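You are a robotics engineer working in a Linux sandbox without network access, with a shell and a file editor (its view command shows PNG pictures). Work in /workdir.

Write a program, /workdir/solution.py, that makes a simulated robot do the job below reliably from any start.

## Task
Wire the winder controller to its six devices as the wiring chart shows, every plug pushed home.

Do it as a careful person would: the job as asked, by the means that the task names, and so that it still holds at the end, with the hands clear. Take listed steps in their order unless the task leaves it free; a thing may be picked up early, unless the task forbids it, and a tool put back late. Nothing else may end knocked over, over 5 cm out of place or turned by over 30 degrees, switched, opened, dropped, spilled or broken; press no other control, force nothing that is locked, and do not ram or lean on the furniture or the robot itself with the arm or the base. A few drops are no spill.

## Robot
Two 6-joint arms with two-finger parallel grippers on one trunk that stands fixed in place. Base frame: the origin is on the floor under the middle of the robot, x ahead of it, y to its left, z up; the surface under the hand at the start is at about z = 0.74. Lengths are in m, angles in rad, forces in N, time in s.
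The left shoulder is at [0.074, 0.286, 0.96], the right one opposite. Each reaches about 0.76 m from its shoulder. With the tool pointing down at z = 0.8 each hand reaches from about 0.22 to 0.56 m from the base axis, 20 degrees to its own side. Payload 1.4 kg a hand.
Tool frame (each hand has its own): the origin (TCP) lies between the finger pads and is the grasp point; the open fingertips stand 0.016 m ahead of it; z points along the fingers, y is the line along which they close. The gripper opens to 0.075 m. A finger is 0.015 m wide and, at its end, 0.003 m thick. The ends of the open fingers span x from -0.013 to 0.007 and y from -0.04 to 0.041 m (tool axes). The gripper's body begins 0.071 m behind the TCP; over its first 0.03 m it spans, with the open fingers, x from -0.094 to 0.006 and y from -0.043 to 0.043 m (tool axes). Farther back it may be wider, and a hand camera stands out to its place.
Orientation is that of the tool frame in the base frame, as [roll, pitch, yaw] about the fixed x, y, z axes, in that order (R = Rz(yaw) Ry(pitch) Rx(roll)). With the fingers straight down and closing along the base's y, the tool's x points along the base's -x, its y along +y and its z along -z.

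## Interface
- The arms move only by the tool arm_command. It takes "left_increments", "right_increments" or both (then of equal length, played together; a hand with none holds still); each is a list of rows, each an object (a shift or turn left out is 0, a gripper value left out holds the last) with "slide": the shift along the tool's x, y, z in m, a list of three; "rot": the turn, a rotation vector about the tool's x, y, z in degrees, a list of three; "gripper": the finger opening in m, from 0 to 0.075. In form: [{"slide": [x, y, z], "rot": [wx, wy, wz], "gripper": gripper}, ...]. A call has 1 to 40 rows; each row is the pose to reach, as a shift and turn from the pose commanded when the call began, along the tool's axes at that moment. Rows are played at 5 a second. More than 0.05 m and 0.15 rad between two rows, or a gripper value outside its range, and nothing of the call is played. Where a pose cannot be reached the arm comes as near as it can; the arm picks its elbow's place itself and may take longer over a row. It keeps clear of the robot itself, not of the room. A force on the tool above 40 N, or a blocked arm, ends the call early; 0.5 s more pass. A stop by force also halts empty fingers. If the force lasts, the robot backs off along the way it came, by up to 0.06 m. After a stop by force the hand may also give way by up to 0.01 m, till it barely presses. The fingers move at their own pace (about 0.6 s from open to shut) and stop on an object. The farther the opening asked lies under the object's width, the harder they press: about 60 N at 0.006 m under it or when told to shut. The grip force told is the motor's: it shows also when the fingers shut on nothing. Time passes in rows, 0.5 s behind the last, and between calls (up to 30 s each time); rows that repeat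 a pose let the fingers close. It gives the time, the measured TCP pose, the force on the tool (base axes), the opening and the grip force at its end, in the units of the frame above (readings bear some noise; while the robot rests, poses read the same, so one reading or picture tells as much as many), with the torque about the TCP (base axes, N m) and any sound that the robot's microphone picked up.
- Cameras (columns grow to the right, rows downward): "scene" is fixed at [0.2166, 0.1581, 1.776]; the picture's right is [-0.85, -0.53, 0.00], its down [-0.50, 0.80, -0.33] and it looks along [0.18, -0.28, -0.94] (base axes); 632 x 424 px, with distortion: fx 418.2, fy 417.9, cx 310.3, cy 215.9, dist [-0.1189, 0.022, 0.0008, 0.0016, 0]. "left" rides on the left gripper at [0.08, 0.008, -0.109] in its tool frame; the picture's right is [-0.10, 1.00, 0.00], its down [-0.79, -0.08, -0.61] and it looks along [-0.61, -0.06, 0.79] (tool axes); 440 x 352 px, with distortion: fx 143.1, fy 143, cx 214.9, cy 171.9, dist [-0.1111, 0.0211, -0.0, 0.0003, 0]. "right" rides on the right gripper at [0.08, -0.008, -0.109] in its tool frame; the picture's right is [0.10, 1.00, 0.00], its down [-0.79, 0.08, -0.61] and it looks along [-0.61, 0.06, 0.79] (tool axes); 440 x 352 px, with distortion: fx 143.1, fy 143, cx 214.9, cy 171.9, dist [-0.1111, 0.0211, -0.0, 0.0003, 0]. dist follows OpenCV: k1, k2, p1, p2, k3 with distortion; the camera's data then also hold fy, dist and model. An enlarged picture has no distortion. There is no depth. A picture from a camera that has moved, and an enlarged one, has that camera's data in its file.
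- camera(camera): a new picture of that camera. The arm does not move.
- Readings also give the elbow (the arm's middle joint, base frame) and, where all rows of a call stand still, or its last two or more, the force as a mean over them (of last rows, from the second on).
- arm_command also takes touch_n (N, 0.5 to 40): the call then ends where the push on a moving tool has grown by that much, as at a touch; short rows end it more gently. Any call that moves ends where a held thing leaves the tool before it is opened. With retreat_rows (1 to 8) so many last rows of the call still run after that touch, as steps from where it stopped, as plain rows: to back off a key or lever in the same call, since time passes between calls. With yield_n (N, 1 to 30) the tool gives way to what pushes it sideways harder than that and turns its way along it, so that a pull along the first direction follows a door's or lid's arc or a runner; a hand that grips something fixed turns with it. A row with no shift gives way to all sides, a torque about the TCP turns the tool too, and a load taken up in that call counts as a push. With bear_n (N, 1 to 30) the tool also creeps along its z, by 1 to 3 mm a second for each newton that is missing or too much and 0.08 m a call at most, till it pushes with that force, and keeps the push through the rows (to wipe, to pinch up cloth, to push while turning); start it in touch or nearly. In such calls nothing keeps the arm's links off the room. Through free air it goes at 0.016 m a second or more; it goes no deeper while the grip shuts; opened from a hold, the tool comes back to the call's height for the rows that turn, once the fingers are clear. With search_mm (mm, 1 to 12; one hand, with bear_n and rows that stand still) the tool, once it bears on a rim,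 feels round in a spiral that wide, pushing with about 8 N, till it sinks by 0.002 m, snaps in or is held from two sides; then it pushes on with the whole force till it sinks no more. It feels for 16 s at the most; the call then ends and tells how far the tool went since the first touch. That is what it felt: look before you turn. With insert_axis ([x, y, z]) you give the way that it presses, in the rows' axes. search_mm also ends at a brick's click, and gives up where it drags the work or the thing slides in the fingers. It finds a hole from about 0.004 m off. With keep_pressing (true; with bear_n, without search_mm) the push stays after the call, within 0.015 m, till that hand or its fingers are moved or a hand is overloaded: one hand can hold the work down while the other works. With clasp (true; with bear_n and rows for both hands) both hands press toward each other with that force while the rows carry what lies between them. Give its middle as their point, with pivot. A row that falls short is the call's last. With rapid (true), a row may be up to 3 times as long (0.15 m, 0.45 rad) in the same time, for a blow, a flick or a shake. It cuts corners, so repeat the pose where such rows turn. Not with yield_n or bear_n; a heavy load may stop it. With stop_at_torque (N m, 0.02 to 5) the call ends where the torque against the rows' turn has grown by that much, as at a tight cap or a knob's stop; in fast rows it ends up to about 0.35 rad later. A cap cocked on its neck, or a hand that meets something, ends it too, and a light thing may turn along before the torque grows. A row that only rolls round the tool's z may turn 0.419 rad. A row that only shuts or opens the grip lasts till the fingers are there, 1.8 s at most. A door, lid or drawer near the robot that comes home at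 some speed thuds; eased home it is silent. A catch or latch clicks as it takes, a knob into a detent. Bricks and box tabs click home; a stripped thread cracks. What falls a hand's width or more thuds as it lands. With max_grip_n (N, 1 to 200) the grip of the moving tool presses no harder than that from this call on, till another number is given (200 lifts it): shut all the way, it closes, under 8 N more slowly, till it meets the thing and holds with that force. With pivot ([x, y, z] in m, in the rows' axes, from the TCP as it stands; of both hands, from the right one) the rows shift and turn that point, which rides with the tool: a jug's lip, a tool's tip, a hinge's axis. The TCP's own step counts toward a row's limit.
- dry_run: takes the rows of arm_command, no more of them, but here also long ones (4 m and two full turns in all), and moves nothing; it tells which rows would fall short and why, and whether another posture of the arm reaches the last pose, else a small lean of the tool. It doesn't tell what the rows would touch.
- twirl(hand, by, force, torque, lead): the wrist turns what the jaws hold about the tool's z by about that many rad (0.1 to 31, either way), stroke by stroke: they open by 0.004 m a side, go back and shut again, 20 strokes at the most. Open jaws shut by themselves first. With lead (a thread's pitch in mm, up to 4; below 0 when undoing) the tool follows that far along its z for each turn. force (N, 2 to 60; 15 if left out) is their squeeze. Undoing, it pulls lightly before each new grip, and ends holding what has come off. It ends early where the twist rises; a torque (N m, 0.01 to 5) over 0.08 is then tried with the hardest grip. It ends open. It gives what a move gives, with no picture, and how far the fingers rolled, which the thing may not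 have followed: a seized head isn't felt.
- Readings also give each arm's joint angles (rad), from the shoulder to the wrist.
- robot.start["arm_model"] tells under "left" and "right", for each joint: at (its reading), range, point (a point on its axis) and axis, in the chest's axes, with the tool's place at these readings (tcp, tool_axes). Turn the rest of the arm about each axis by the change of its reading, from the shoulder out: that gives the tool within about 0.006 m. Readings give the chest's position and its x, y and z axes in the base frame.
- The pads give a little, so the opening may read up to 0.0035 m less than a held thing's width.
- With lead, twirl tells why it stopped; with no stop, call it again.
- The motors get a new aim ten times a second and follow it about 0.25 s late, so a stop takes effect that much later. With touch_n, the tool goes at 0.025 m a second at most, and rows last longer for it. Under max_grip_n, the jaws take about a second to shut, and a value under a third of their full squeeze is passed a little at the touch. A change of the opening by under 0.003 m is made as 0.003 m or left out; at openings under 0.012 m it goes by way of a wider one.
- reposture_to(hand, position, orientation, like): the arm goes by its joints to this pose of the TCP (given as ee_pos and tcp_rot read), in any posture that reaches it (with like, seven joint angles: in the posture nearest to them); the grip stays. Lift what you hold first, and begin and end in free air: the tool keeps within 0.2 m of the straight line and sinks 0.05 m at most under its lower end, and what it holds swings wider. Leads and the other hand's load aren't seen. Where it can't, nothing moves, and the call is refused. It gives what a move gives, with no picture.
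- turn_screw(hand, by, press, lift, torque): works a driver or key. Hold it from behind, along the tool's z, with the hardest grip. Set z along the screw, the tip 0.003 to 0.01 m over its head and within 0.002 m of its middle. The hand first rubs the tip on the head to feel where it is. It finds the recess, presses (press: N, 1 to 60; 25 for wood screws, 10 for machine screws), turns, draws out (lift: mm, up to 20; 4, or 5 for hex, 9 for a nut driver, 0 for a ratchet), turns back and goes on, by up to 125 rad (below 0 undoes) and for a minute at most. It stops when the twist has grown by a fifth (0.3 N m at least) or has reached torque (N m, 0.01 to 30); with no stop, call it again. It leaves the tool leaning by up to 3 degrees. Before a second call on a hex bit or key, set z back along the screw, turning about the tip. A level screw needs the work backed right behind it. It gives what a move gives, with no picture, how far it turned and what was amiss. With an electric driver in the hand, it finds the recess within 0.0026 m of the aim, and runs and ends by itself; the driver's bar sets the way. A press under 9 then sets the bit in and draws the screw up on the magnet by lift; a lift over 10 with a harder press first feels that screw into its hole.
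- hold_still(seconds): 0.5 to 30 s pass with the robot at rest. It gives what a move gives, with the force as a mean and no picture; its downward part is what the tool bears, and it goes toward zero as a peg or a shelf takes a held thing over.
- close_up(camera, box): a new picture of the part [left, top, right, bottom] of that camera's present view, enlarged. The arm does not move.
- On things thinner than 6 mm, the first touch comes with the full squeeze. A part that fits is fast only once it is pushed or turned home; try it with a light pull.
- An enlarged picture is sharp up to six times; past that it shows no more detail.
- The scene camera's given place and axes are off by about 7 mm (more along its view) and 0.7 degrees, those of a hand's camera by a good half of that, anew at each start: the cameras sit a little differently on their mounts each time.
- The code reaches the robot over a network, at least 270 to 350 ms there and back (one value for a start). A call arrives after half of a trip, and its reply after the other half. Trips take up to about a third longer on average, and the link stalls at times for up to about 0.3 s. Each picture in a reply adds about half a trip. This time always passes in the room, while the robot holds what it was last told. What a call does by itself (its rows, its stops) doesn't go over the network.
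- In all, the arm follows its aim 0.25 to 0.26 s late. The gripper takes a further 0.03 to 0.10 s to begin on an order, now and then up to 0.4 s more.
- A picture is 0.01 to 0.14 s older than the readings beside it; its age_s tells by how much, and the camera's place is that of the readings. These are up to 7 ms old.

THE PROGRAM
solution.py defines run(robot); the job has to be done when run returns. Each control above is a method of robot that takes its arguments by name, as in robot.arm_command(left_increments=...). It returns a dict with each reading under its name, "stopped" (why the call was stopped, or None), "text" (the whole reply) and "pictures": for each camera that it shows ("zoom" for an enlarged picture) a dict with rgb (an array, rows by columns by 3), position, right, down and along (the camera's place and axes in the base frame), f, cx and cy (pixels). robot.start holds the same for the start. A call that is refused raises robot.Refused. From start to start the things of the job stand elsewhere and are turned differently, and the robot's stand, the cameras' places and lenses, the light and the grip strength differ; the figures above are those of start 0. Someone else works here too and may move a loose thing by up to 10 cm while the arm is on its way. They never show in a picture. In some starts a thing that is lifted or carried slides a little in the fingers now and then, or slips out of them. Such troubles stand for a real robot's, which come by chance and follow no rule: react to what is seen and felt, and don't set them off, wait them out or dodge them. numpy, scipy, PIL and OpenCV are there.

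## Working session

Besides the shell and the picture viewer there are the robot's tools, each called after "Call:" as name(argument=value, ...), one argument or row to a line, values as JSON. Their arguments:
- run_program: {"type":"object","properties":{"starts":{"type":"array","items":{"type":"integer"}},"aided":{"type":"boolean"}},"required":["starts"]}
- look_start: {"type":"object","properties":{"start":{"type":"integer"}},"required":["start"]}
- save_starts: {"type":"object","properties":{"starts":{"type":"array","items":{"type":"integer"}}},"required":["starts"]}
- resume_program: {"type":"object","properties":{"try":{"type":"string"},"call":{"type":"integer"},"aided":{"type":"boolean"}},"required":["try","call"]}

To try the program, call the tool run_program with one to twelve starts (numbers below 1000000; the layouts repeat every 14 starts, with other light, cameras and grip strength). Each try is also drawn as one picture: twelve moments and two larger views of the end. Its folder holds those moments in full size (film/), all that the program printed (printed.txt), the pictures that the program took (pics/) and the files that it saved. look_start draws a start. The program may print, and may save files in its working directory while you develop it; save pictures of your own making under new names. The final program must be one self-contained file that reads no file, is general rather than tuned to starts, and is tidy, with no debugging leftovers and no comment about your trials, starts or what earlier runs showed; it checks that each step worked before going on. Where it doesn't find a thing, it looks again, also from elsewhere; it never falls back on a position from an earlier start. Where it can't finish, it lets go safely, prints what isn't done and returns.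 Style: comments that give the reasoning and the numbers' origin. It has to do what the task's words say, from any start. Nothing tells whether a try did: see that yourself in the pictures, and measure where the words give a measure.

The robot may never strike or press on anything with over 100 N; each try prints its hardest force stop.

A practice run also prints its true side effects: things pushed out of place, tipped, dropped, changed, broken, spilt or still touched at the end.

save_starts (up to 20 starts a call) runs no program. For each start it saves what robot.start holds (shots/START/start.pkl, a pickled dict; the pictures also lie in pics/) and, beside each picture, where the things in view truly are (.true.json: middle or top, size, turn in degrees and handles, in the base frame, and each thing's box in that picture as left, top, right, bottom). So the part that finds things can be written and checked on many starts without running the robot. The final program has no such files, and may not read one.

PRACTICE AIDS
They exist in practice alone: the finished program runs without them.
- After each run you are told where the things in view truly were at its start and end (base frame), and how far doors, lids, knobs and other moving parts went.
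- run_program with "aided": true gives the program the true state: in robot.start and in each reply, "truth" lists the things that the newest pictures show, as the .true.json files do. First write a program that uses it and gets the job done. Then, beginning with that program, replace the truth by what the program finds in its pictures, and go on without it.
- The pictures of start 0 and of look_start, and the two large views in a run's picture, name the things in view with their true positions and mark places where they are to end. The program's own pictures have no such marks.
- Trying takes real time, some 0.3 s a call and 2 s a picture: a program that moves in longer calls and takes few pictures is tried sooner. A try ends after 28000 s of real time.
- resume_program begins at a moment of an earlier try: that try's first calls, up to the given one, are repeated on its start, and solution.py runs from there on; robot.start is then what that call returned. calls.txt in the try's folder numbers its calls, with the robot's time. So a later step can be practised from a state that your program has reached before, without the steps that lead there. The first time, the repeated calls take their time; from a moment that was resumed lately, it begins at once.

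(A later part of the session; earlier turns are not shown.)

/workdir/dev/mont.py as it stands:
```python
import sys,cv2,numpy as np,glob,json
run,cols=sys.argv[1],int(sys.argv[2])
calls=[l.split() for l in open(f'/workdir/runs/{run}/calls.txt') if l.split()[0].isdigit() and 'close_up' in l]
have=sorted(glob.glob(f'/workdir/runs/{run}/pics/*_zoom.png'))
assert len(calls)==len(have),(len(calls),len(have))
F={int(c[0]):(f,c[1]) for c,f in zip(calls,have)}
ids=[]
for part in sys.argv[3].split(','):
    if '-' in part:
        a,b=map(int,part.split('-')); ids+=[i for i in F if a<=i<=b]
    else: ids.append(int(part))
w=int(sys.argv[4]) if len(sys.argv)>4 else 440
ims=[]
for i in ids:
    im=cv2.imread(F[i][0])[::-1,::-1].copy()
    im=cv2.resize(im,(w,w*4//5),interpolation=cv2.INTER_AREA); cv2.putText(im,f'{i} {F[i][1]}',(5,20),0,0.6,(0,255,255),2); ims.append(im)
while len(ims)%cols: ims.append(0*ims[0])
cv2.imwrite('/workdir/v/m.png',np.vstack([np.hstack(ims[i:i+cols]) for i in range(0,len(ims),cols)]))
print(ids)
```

View /workdir/runs/050_start143/film.png

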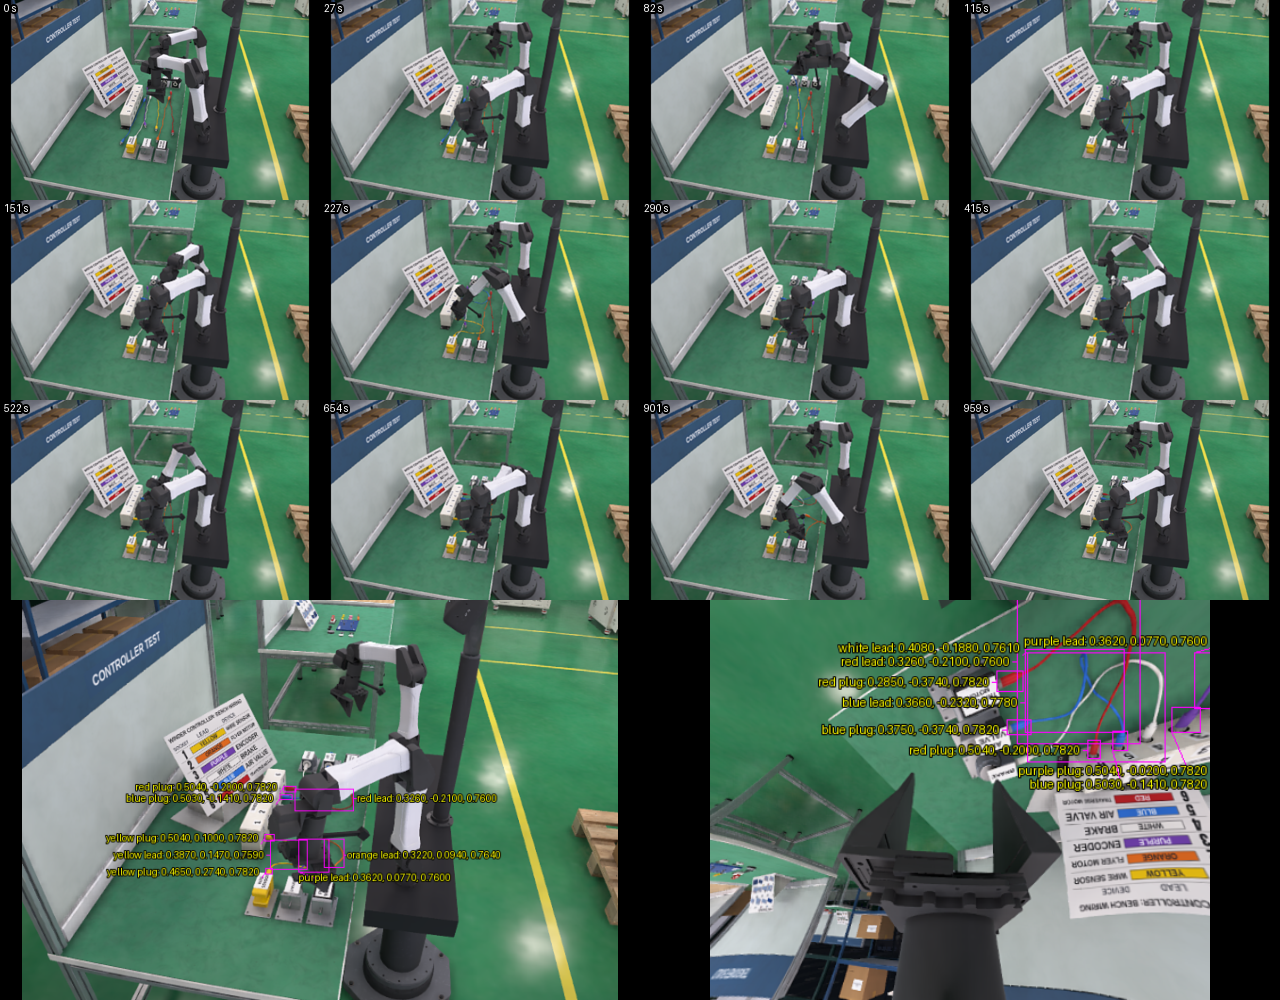

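```bash
cd /workdir && cat > dev/last4.py <<'E'
import sys,subprocess,cv2,numpy as np
rows=[]
for run in sys.argv[1:]:
    calls=[l.split()[0] for l in open(f'/workdir/runs/{run}/calls.txt') if l.split()[0].isdigit() and 'close_up' in l][-4:]
    subprocess.run(['python','dev/mont.py',run,'4',','.join(calls),'440'])
    im=cv2.imread('v/m.png'); cv2.putText(im,run,(5,45),0,0.6,(0,255,255),2); rows.append(im)
cv2.imwrite('v/l4.png',np.vstack(rows))
E
python dev/last4.py 050_start143 050_start144 050_start145; cp v/l4.png v/l4a.png; python dev/last4.py 050_start146 050_start155; cp v/l4.png v/l4b.png
```

```text
[337, 340, 342, 345]
[285, 287, 289, 292]
[231, 234, 236, 239]
[210, 212, 214, 217]
[227, 229, 231, 234]
```

View /workdir/v/l4a.png

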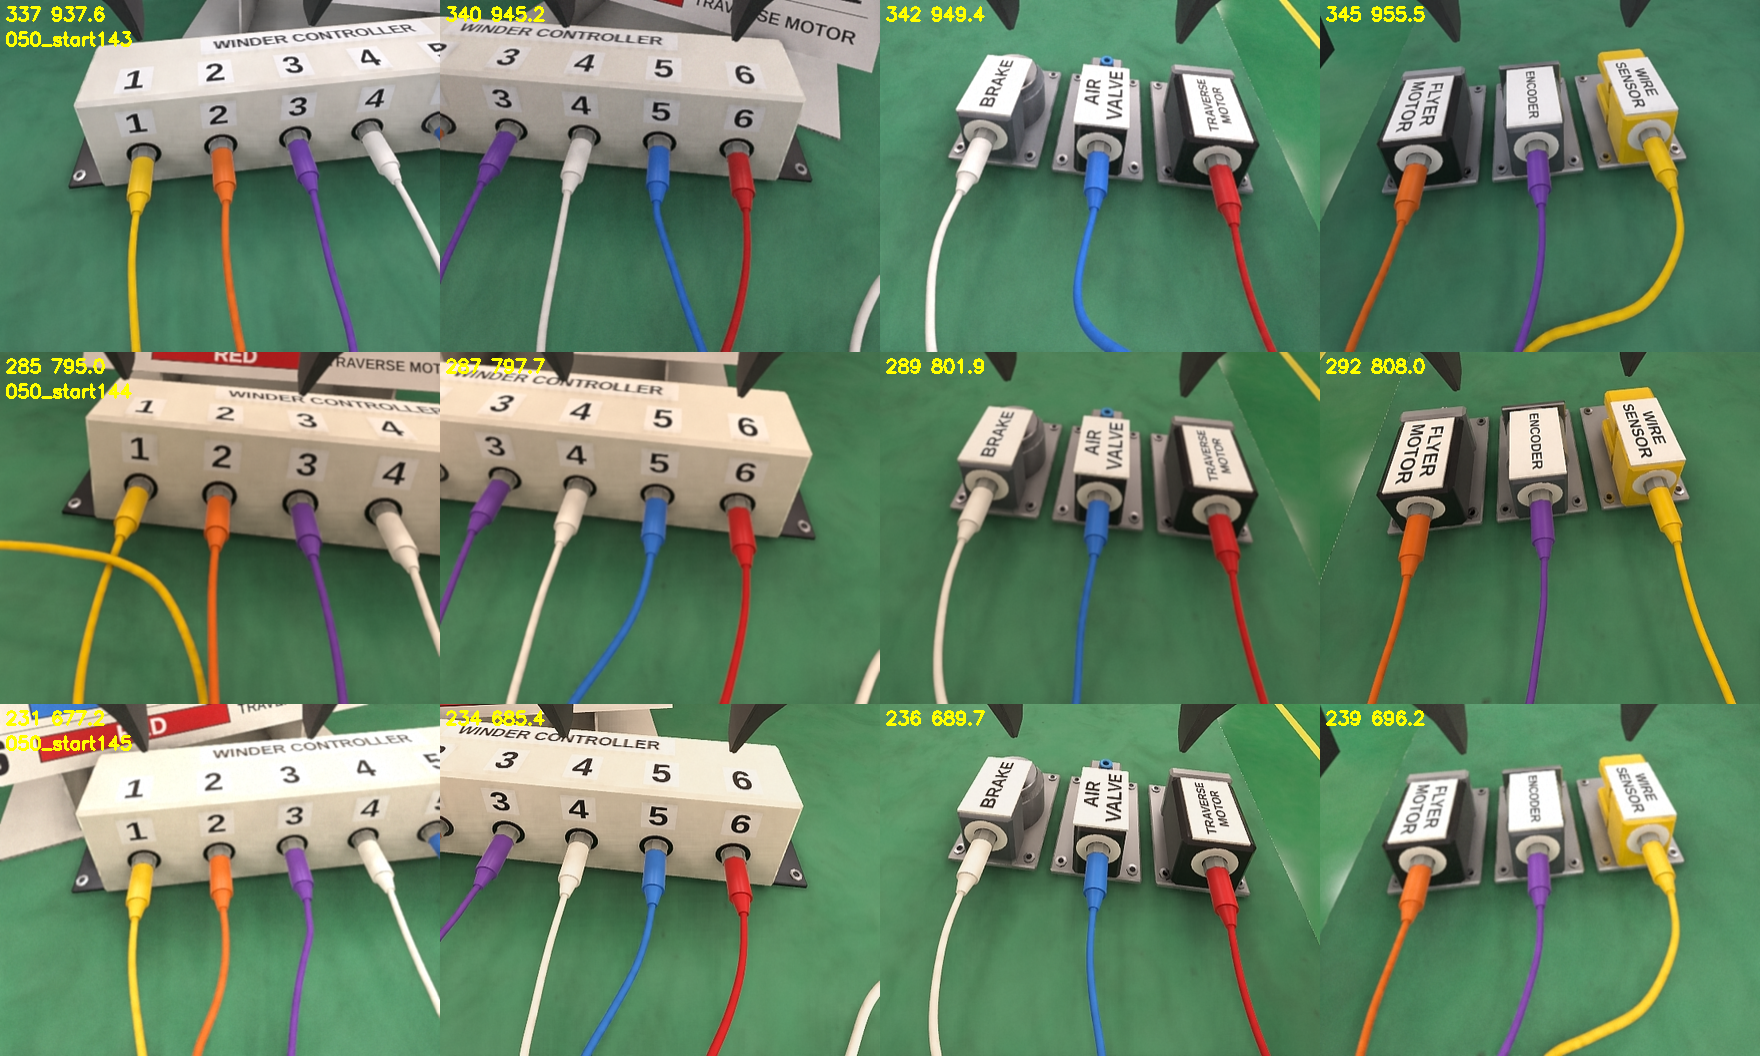

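View /workdir/v/l4b.png

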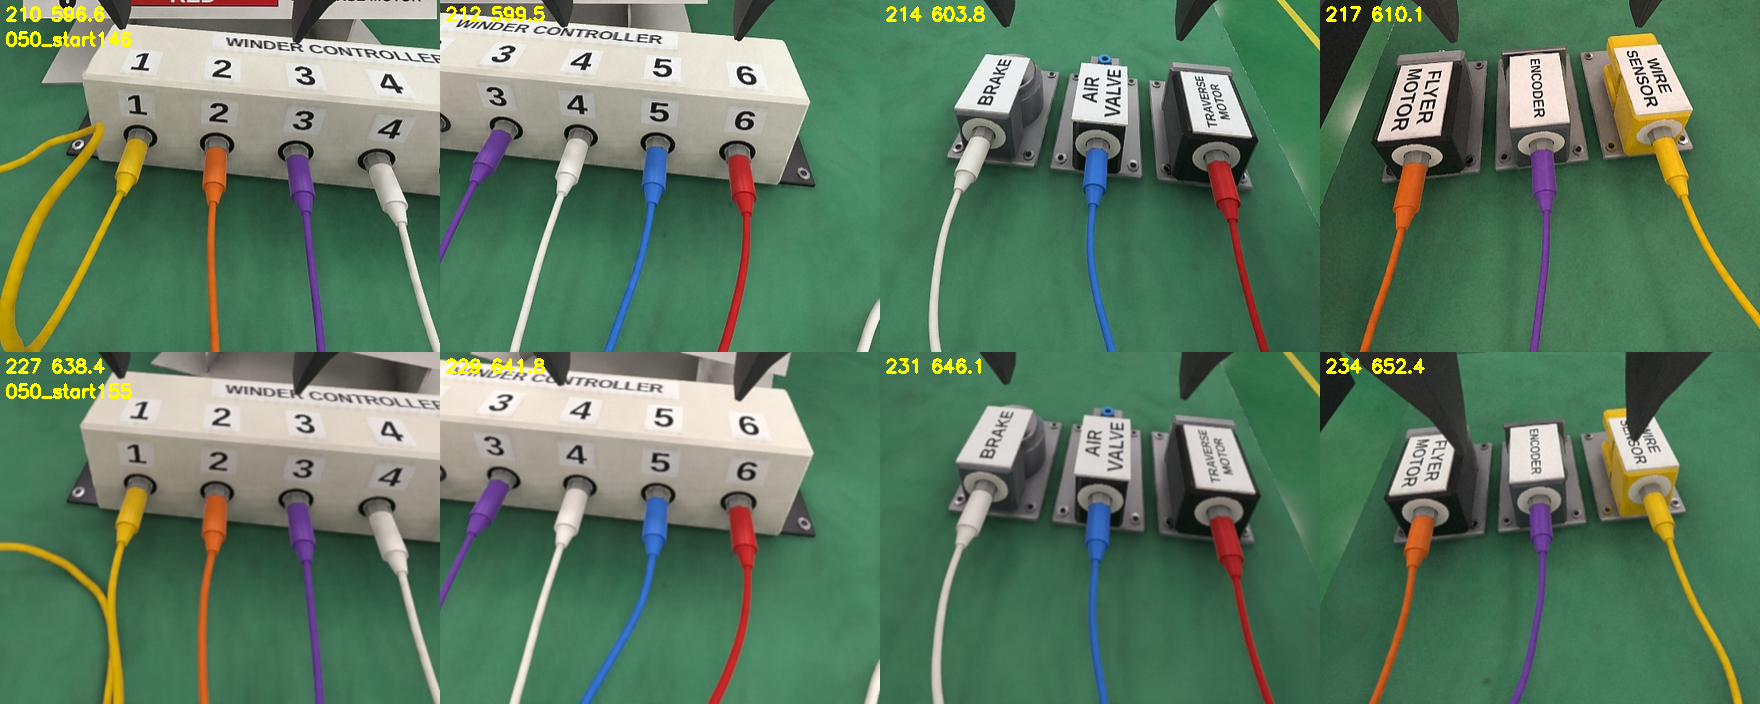

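```bash
cd /workdir && cat runs/050_start144/printed.txt | tail -30; sed -n 1,400p runs/050_start144/calls.txt | awk '{printf "%s %s %s | ", $1,$2,$4} NR%8==0{print ""}' | tail -25; cat src/70_hands.py
```

```text
The yellow lead goes from controller socket 1 to left socket 3
The orange lead goes from controller socket 2 to left socket 1
The purple lead goes from controller socket 3 to left socket 2
The white lead goes from controller socket 4 to right socket 1
The blue lead goes from controller socket 5 to right socket 2
The red lead goes from controller socket 6 to right socket 3
Connection of the blue lead by the right hand
Connection of the blue lead by the right hand
Connection of the white lead by the right hand
Connection of the white lead by the right hand
Connection of the purple lead by the left hand
Connection of the purple lead by the left hand
Connection of the red lead by the right hand
Connection of the red lead by the right hand
Connection of the orange lead by the right hand
Connection of the orange lead by the right hand
Connection of the orange lead by the right hand
Trouble: the fingers were held up
Connection of the orange lead by the left hand
Trouble: the left hand was stopped on its way: row 25 (row 25: the arm would meet the robot's body; short by 0.029 m and 0.035 rad)
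Connection of the orange lead by the left hand
Trouble: the left hand was stopped on its way: row 8 (row 8: the arm would meet the robot's body; short by 0.006 m and 0.017 rad)
Connection of the orange lead by the right hand
Connection of the yellow lead by the right hand
Connection of the yellow lead by the left hand
Connection of the yellow lead by the left hand
Connection of the orange lead by the right hand
All twelve plugs are home.
97 260.6 arm_command | 98 268.7 arm_command | 99 274.0 arm_command | 100 279.1 arm_command | 101 279.4 close_up | 102 282.0 arm_command | 103 282.3 close_up | 104 287.6 arm_command | 
105 288.1 close_up | 106 294.6 arm_command | 107 294.9 close_up | 108 297.3 arm_command | 109 300.2 arm_command | 110 300.4 close_up | 111 302.5 arm_command | 112 304.8 arm_command | 
113 309.6 arm_command | 114 309.9 close_up | 115 311.8 arm_command | 116 320.7 arm_command | 117 324.3 arm_command | 118 324.6 close_up | 119 327.3 arm_command | 120 327.6 close_up | 
121 334.2 arm_command | 122 336.9 arm_command | 123 337.3 close_up | 124 339.6 arm_command | 125 341.6 arm_command | 126 346.2 arm_command | 127 351.3 arm_command | 128 357.9 arm_command | 
129 358.2 close_up | 130 360.3 arm_command | 131 366.8 arm_command | 132 372.0 arm_command | 133 372.3 close_up | 134 375.4 arm_command | 135 375.7 close_up | 136 381.6 arm_command | 
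137 381.9 close_up | 138 384.2 arm_command | 139 386.5 arm_command | 140 392.6 arm_command | 141 392.9 close_up | 142 394.9 arm_command | 143 401.8 arm_command | 144 405.7 arm_command | 
145 406.0 close_up | 146 408.9 arm_command | 147 409.2 close_up | 148 415.0 arm_command | 149 415.3 close_up | 150 417.5 arm_command | 151 419.7 arm_command | 152 424.8 arm_command | 
153 429.1 arm_command | 154 435.3 arm_command | 155 435.6 close_up | 156 437.6 arm_command | 157 445.2 arm_command | 158 450.3 arm_command | 159 450.6 close_up | 160 453.4 arm_command | 
161 453.7 close_up | 162 458.6 arm_command | 163 458.9 close_up | 164 461.1 arm_command | 165 463.4 arm_command | 166 466.8 arm_command | 167 470.3 arm_command | 168 472.1 arm_command | 
169 476.1 arm_command | 170 479.2 arm_command | 171 485.0 arm_command | 172 485.3 close_up | 173 487.2 arm_command | 174 494.8 arm_command | 175 499.9 arm_command | 176 500.2 close_up | 
177 503.1 arm_command | 178 503.4 close_up | 179 508.0 arm_command | 180 508.3 close_up | 181 515.3 arm_command | 182 515.7 close_up | 183 518.0 arm_command | 184 520.6 arm_command | 
185 521.0 close_up | 186 522.6 arm_command | 187 524.7 arm_command | 188 527.6 arm_command | 189 527.9 close_up | 190 530.9 arm_command | 191 531.2 close_up | 192 533.6 arm_command | 
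193 538.3 arm_command | 194 544.2 arm_command | 195 547.6 arm_command | 196 547.9 close_up | 197 550.5 arm_command | 198 550.8 close_up | 199 553.1 arm_command | 200 555.6 arm_command | 
201 558.5 arm_command | 202 558.8 close_up | 203 561.4 arm_command | 204 561.7 close_up | 205 567.7 arm_command | 206 573.2 arm_command | 207 573.4 close_up | 208 575.5 arm_command | 
209 577.5 arm_command | 210 580.5 arm_command | 211 583.9 arm_command | 212 585.8 arm_command | 213 589.6 arm_command | 214 593.7 arm_command | 215 599.9 arm_command | 216 600.2 close_up | 
217 602.2 arm_command | 218 609.1 arm_command | 219 614.2 arm_command | 220 614.5 close_up | 221 617.4 arm_command | 222 617.7 close_up | 223 622.5 arm_command | 224 622.8 close_up | 
225 624.9 arm_command | 226 626.9 arm_command | 227 631.6 arm_command | 228 634.4 arm_command | 229 640.4 arm_command | 230 640.7 close_up | 231 642.6 arm_command | 232 651.6 arm_command | 
233 652.6 arm_command | 234 656.4 arm_command | 235 656.7 close_up | 236 659.7 arm_command | 237 660.0 close_up | 238 663.5 arm_command | 239 667.0 arm_command | 240 667.4 close_up | 
241 669.4 arm_command | 242 671.6 arm_command | 243 674.5 arm_command | 244 677.6 arm_command | 245 679.5 arm_command | 246 685.7 arm_command | 247 688.4 arm_command | 248 694.0 arm_command | 
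249 694.3 close_up | 250 696.3 arm_command | 251 703.6 arm_command | 252 707.0 arm_command | 253 707.3 close_up | 254 709.9 arm_command | 255 710.2 close_up | 256 714.5 arm_command | 
257 714.8 close_up | 258 716.8 arm_command | 259 718.9 arm_command | 260 725.5 arm_command | 261 725.9 close_up | 262 727.9 arm_command | 263 736.7 arm_command | 264 737.9 arm_command | 
265 741.8 arm_command | 266 743.4 arm_command | 267 743.7 close_up | 268 745.7 arm_command | 269 754.5 arm_command | 270 755.7 arm_command | 271 760.8 arm_command | 272 761.0 close_up | 
273 763.6 arm_command | 274 764.0 close_up | 275 770.1 arm_command | 276 772.8 arm_command | 277 773.1 close_up | 278 775.2 arm_command | 279 777.2 arm_command | 280 782.2 arm_command | 
281 782.5 close_up | 282 784.5 arm_command | 283 791.6 arm_command | 284 794.7 arm_command | 285 795.0 close_up | 286 797.4 arm_command | 287 797.7 close_up | 288 801.5 arm_command | 
289 801.9 close_up | 290 805.0 arm_command | 291 807.7 arm_command | 292 808.0 close_up | 293 811.2 arm_command | # ---- Handling a lead -----------------------------------------------------------------------
PIN_LENGTH = PIN_TIP - NUT_FRONT
PLUG_WIDTH = 0.0135, 0.0165                        # the 16 mm barrel reads 15; a cord caught beside it adds 2.5
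CORD_WIDTH = 0.001, 0.0055                         # the pads give, so the 4.4 mm cord reads less
TWISTS = np.radians([0, 6, 12, 6, 0, -6, -12, -6])
BEFORE_FACE = -0.008                               # from here the camera sees both the pin and the hole
# Limits of the depth as read: a canted pin wedges at 4 to 6 mm, and one that is short of its catch is 8 mm in.
ON_RIM, WEDGED, HOME = 0.0025, 0.007, 0.0098
BESIDE_HOLE = 0.0045                               # a pin in the hole reads at most 3 mm off its axis
# How far a plug may seem to stand out: half way to one short of its catch, or less if it was not heard to snap in.
MOST_OUT, MOST_OUT_UNHEARD = 0.002, 0.001
HELD_BACK = 0.025                                  # a pull of 8 N holds the hand back this far; a free one errs by 10 mm
# Ways to draw a lead off the controller before it is lifted: distances before the face, and heights over the bench.
# Lifted at the wall, it would jam under the seated plugs; behind it, in the crack under the housing.
OFF_THE_FRONT = (0.2, 0.1), (0.22, 0.3)
OFF_THE_BACK = (-0.2, 0.035), (-0.2, 0.04), (-0.2, 0.045), (-0.13, 0.15), (-0.1, 0.25)


class Push:
    """A held plug on its way into a socket. Depths are those of the pin's tip inside the face.

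    A cant of two degrees jams the pin against any push that the arm can give. The soft wrist tips by
    that much for each 7 mm that its aim lies beyond the pin, so the aim only ever sweeps up from
    behind, while the force comes from winding up the joints. Twisting to and fro frees the rest.
    """

    def __init__(self, arm, socket, held, roll):
        self.arm, self.socket, self.held, self.roll = arm, socket, held, roll
        self.aside = np.zeros(3)                   # how far off the hole's middle the pin is to meet the face

    def tool_at(self, depth, twist=0.0):
        return seat(self.socket) @ back_by(PIN_LENGTH - np.asarray(depth)) @ rolled(self.roll + twist) @ inverse(self.held)

    @property
    def tip(self):
        return carry(inverse(self.socket) @ self.arm.tool @ self.held, PIN_TIP * AHEAD)

    @property
    def depth(self):
        """As the motors read it, which is too deep by 0.4 mm for each newton of push."""
        return self.tip[0]

    def past(self, depth):
        """Whether the pin is that deep in the hole, and has not merely slid along the face."""
        return self.depth > depth and norm(self.tip[1:]) < BESIDE_HOLE

    def bear(self, depths, forces=0.0, twisting=False, aside=0.0, slope=0.0):
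        """Adds rows that aim at these depths and bear along the socket, or on a slope down from it, with these forces."""
        depths, forces = np.broadcast_arrays(depths, forces)
        free = twisting * TWISTS[self.arm.room(self.tool_at(ON_RIM, TWISTS)) > 0.02]
        twists = np.clip(np.resize(TWISTS, len(depths)), free.min(initial=0), free.max(initial=0))
        path = self.arm.solve(shifted(self.tool_at(depths, twists), aside))
        self.arm.add(path, winding=self.arm.winding(path, self.held[:3, 3],
                                                    np.outer(forces, self.socket[:3, 0] - slope * UP)))

    def enter(self):
        """Takes bearings just before the face till the pin is near the hole, then sets it in with a light push.

        The aim never goes back: joints that reverse would take up their friction, each in its own time.
        """
        for _ in range(4):
            self.bear(np.clip(self.depth, [-0.005, -0.003], 0.0), aside=self.aside)
            self.arm.play()
            STATE(self, "before")  # dbg
            self.arm.take_bearings()
            if norm((self.tip - self.aside @ self.socket[:3, :3])[1:]) < BESIDE_HOLE:
                break
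        self.bear(np.clip(self.depth, [-0.0005, 0.0015, 0.0015], 0.0015), aside=self.aside)
        self.bear(np.linspace(0.001, 0.003, 9), np.minimum(np.arange(3, 12), 8), twisting=True, aside=self.aside)

    def drive(self, depth):
        """Pushes on from a depth, ever harder; tells whether the plug was heard to snap in."""
        for force, least in ((24, ON_RIM), (29, WEDGED), (33, HOME)):      # the robot stops at 40 N
            end = np.clip(depth + 0.002, 0.01, PIN_LENGTH)
            self.bear(np.linspace(depth, end, 13), force * np.minimum(np.linspace(0.45, 1.4, 13), 1), twisting=True)
            self.bear([end, end], [10, 3])         # eased off, the depth reads true
            self.arm.play()
            STATE(self, f"drive {force}")  # dbg
            if "snap" in self.arm.heard or not self.past(least):
                break
            depth = self.depth - 0.002
        # A pin that slid away over the face will slide the same way again: from farther back, that takes it over the hole.
        if self.depth < ON_RIM:
            self.aside -= 0.0015 * self.socket[:3, 1:3] @ unit(self.tip[1:])
        return "snap" in self.arm.heard

    def withdraw(self, forces=(2, 6, 12), slope=0.0):
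        """Draws the pin out, pulling harder as long as it sticks; tells whether it came."""
        for force in forces:
            self.bear([self.depth - 0.003], np.linspace(0, -force, 9), twisting=True, slope=slope)
            self.arm.play()
            STATE(self, f"pull {force}")  # dbg
            if self.depth < -0.002:
                return True
        return False


class Hands(Bench):
    """Taking, laying and plugging in. Each of these checks itself, and raises Trouble if it didn't work."""

    def pinch(self, arm, tool, grasp, widths, up):
        """Goes down to a grasp's pose and shuts the fingers."""
        # The fingers narrow while their tips are still above any cord that lies alongside, so as not to catch it.
        above = shifted(tool, max(0.0, grasp.depth - 0.001) * up)
        arm.follow([shifted(tool, 0.02 * up), above, above], grasp.opening, step=0.01)
        arm.play()
        short = (arm.tool - above)[:3, 3] @ up
        if short < 0.005:
            arm.grip(grasp.narrow)
            arm.follow([shifted(tool, -0.001 * up)] * 3)
            arm.grip(0.0)
            arm.play()
        print("  down", np.round((arm.tool - tool)[:3, 3] * 1000, 1), f"short {short * 1000:.1f} width {arm.width * 1000:.1f}", arm.hitch or "")  # dbg
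        if not widths[0] < arm.width < widths[1]:
            DEBUG(arm.look(tool[:3, 3], 2), "bad grip")  # dbg
            self.let_go(arm, up)
            raise Trouble("the fingers were held up" if short >= 0.005 else "the fingers shut on the wrong thing")

    def lift(self, arm, lying, grasp, widths):
        """Takes what lies on the bench with this frame, and draws the hand back the way it came."""
        up = lying[:3, :3] @ grasp.way
        self.pinch(arm, lying @ grasp.take, grasp, widths, up)
        arm.follow([shifted(arm.end, norm(HOVER) * up)], step=0.02)

    def hover(self, arm, lying, grasp):
        """Sends the hand over what it is to take, with the fingers wide of the camera's view unless the trunk is near."""
        tool, opening = hovering(lying, grasp), max(0.045, grasp.opening)
        if TRUNK.clearance(tool, hand_points(arm, FULL_OPEN)) < 0.02:
            opening = grasp.opening
            arm.grip(opening)
            arm.arrive()
        self.travel(arm, tool, opening)

    def take_plug(self, arm, colour, plug, grasp):
        """Picks a plug up and gives its frame in the tool's."""
        self.hover(arm, plug, grasp)
        view = arm.look(plug[:3, 3], 3.5)
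        self.note_plugs(view)
        DEBUG(view, "hover", plug=(view.plugs[colour] or [plug])[0])  # dbg
        near = [other for other in view.plugs[colour] if alike(plug, other)]
        if not near:
            raise Trouble(f"the {colour} plug is no longer where it was seen")
        print("  plug", np.round(near[0][:3, 3] * 1000, 1), "moved", np.round((near[0] - plug)[:3, 3] * 1000, 1))  # dbg
        self.lift(arm, near[0], grasp, PLUG_WIDTH)
        self.lying[colour] = [other for other in self.lying[colour] if other is not near[0]]
        return inverse(grasp.hold)

    def take_cord(self, arm, colour, stretch, grasp):
        """Picks a cord up at a straight stretch."""
        self.hover(arm, stretch, grasp)
        view = arm.look(stretch[:3, 3], 2.5)
        DEBUG(view, "cord", plug=stretch)  # dbg
        # A cord that is draped over another is higher than was assumed, and so was seen some way off its place.
        points = cord_points(view, colour, self.hidden(view))
        seen = straight_stretch(points, min(points, key=lambda point: norm(point - stretch[:3, 3]), default=stretch[:3, 3]))
        if seen is None or gap(seen, stretch)[0] > 0.03 or abs(seen[:3, 0] @ stretch[:3, 0]) < 0.9:
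            raise Trouble(f"the {colour} cord is no longer where it was seen")
        self.lift(arm, shifted(stretch, seen[:3, 3] - stretch[:3, 3]), grasp, CORD_WIDTH)

    @staticmethod
    def let_go(arm, way):
        """Opens the fingers with no load on them, and draws the hand back."""
        arm.follow([arm.end] * 2)
        arm.grip(0.028)
        arm.follow([shifted(arm.end, 0.045 * way)], step=0.02)

    def put_down(self, arm, held, plug, tether=None):
        """Lays the held plug on the bench and lets go of it."""
        tool = plug @ inverse(held)
        self.travel(arm, shifted(tool, HOVER), held=held, tether=tether)
        arm.follow([shifted(tool, 0.002 * UP)], step=0.015)
        self.let_go(arm, UP)
        arm.arrive()

    def move_lead(self, arm, tool, held, step):
        """Takes a held lead as near to a pose as the arm allows; a pose that has no room is left out."""
        tool, cost = eased(arm, tool)
        print("  lay", np.round(tool[:3, 3], 3), f"{cost:.1f}") if cost else None  # dbg
        if cost < 50 and self.fixed().clearance(tool, hand_points(arm, arm.width)) > 0.01:
            self.travel(arm, tool, held=held, step=step)

    def draw_out(self, arm, colour, length, top, held):
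        """Lifts a lead out from under other cords till it hangs, and on to the top pose. One that is caught is
        slackened and pulled from elsewhere, and in the end put back."""
        start = arm.end
        backs, sides = self.back_and_side(self.cords[colour])
        at_wall = ((backs < 0.06) & (np.abs(sides) < 0.22)).any()
        back, side = self.back_and_side(start[:3, 3])
        behind = back < -0.04
        way = OFF_THE_BACK if behind else OFF_THE_FRONT
        pulls = [(way if at_wall or behind else (), side), (way, side + math.copysign(0.12, side)),
                 (OFF_THE_FRONT, -side / 2)]
        # A plugged-in lead that spans this one rides up on its far plug, and slips off within 0.17 m.
        clear = 0.17 if self.seated else 0.05
        for way, side in pulls:
            tool = start
            for back, height in way:
                tool = pose(start[:3, :3], flat(self.before_controller(back, side)) + (BENCH_Z + min(height, length)) * UP)
                self.move_lead(arm, tool, held, 0.025)
                if arm.hitch and arm.play():       # a stop has left the command unsure, and here the lead is slack again
                    arm.take_bearings()
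            # It hangs well inside the bench's edge, where it would stay on the bench if it slipped.
            over = self.before_controller(min(self.back_and_side(tool[:3, 3])[0], BENCH_DEPTH - 0.11), side)
            for tool, step in ((hoisted(arm, tool, over, length, clear), 0.04), (top, 0.025)):
                self.move_lead(arm, tool, held, step)
                aim = arm.end
                free = arm.play() and gap(arm.tool, aim)[0] < HELD_BACK
                print("  hoist", np.round(aim[:3, 3], 3), np.round((arm.tool - aim)[:3, 3] * 1000), arm.force, arm.width, arm.hitch or "")  # dbg
                if arm.width < CORD_WIDTH[0]:
                    raise Trouble(f"the {colour} lead slipped out of the fingers")
                if not free:
                    break
            else:
                return arm.take_bearings()
        self.travel(arm, start, held=held)
        arm.follow([shifted(start, -0.6 * HOVER)])
        self.let_go(arm, UP)
        arm.arrive()
        raise Caught(f"the {colour} lead is caught")

    def lay(self, arm, colour, length, spot, end, held):
        """Draws a lead out, and lays it down on top of the others.

        The plug at that length from the hand touches down on the spot; the hand ends at the end pose.
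        """
        top = hoisted(arm, end, spot, length)
        self.laid.append(colour)
        self.draw_out(arm, colour, length, top, held)
        # The hand comes down in an arc round the spot with the lead nearly taut: slack would topple the plug any way.
        away, radius = flat(end[:3, 3] - spot), 0.92 * length
        out = 0.7 * min(radius, norm(away))
        halfway = flat(spot) + out * unit(away) + (BENCH_Z + math.sqrt(radius ** 2 - out ** 2)) * UP
        self.move_lead(arm, shifted(top, -0.035 * UP), held, 0.015)
        self.move_lead(arm, pose(between(top, end, 0.5)[:3, :3], halfway), held, 0.035)
        self.travel(arm, end, held=held, step=0.03)

    def insert(self, arm, colour, name, held, tether):
        """Pushes the held plug home and lets go of it."""
        push = Push(arm, self.socket(name), held, push_cost(arm, self.socket(name), inverse(held), self.fixed())[1])
        self.travel(arm, push.tool_at(PIN_LENGTH - LEAD_IN), held=held, tether=tether)
        for _ in range(4):
            arm.follow([push.tool_at(BEFORE_FACE)], step=0.0125)
            view = arm.look(push.socket[:3, 3], 4)
            if gap(view.tool, push.tool_at(BEFORE_FACE))[0] > HELD_BACK + 0.01:
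                raise Caught(f"the {colour} lead does not reach its socket")
            if view.width < PLUG_WIDTH[0]:
                raise Trouble(f"the {colour} plug slipped out of the fingers")
            plug, share = fit_held(view, colour, view.tool @ push.held)
            moved = inverse(view.tool @ push.held) @ plug  # dbg
            print("  in hand", np.round(moved[:3, 3] * 1000, 1), np.round(np.degrees(turn_vector(moved[:3, :3])), 1), f"{share:.2f}", view.width)  # dbg
            push.held = inverse(view.tool) @ plug
            seen, score = fit_socket(view, name[0], push.socket, plug)
            print("  socket", np.round((inverse(push.socket) @ seen)[:3, 3] * 1000, 1), f"{score:.2f}", "depth", round(push.depth * 1000, 1))  # dbg
            DEBUG(view, "near", plug=view.tool @ push.held, socket=seen)  # dbg
            if score > 0.7:
                push.socket = seen
            elif share < 0.6:
                raise Trouble(f"the {colour} plug has shifted in the fingers")
            home = push.tool_at(PIN_LENGTH)
            if min(arm.room(home), self.fixed().clearance(home, hand_points(arm, arm.width))) < 0:
                raise Trouble(f"the {colour} plug cannot be pushed home as it is held")
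            # After a large correction the pin's place is looked at once more.
            if gap(view.tool, push.tool_at(BEFORE_FACE))[1] > rad(6):
                continue
            push.enter()
            snapped = push.drive(0.001)
            if snapped or push.past(HOME) or not push.withdraw():
                self.seated[name] = colour
                if not snapped:
                    self.unsure[name] = MOST_OUT_UNHEARD
                return self.leave(push)
            # With a run-up, every joint has taken up its friction by the time of the next look.
            arm.follow([push.tool_at(-0.024)], step=0.01)
        raise Trouble(f"the {colour} plug did not go home")

    def leave(self, push):
        """Takes the load off a plug that is in its socket, and lets go of it."""
        push.bear([min(push.depth + 0.001, PIN_LENGTH)])
        self.let_go(push.arm, -push.arm.end[:3, 2])

    def take_seated(self, arm, name, grasp, out):
        """Takes hold of a plug that stands so far out of its socket."""
        roll = push_cost(arm, self.socket(name), grasp.hold, self.fixed())[1]
        plug = seat(self.socket(name)) @ back_by(out)
        up = (plug @ rolled(roll))[:3, 2]
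        self.travel(arm, shifted(plug @ rolled(roll) @ grasp.hold, 0.04 * up), 0.045)
        view = arm.look(plug[:3, 3], 3.5)
        seen, score = fit_socket(view, name[0], self.socket(name), plug)
        DEBUG(view, "again", plug=plug, socket=seen)  # dbg
        socket = seen if score > 0.7 else self.socket(name)
        plug = seat(socket) @ back_by(out) @ rolled(roll)
        self.pinch(arm, plug @ grasp.hold, grasp, PLUG_WIDTH, up)
        return Push(arm, socket, inverse(arm.tool) @ plug, roll)

    def push_again(self, arm, name, grasp, out):
        push = self.take_seated(arm, name, grasp, out)
        push.drive(PIN_LENGTH - out - 0.002)
        self.leave(push)

    def unplug(self, arm, name, grasp):
        """Pulls a plug out of its socket and gives its frame in the tool's."""
        self.unsure[name] = MOST_OUT
        push = self.take_seated(arm, name, grasp, 0.0)
        # Set free, the wound-up wrist swings back by 5 mm a newton and a third as far down: hence small steps, and upward.
        if not push.withdraw((16, 19, 22, 25, 28, 32), slope=0.35):
            self.leave(push)
            raise Trouble(f"the {self.seated[name]} plug did not come out")
        del self.seated[name], self.unsure[name]
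        arm.follow([shifted(push.tool_at(PIN_LENGTH - LEAD_IN), 0.03 * UP)], step=0.015)
        if arm.play():
            arm.take_bearings()
        return push.held
```

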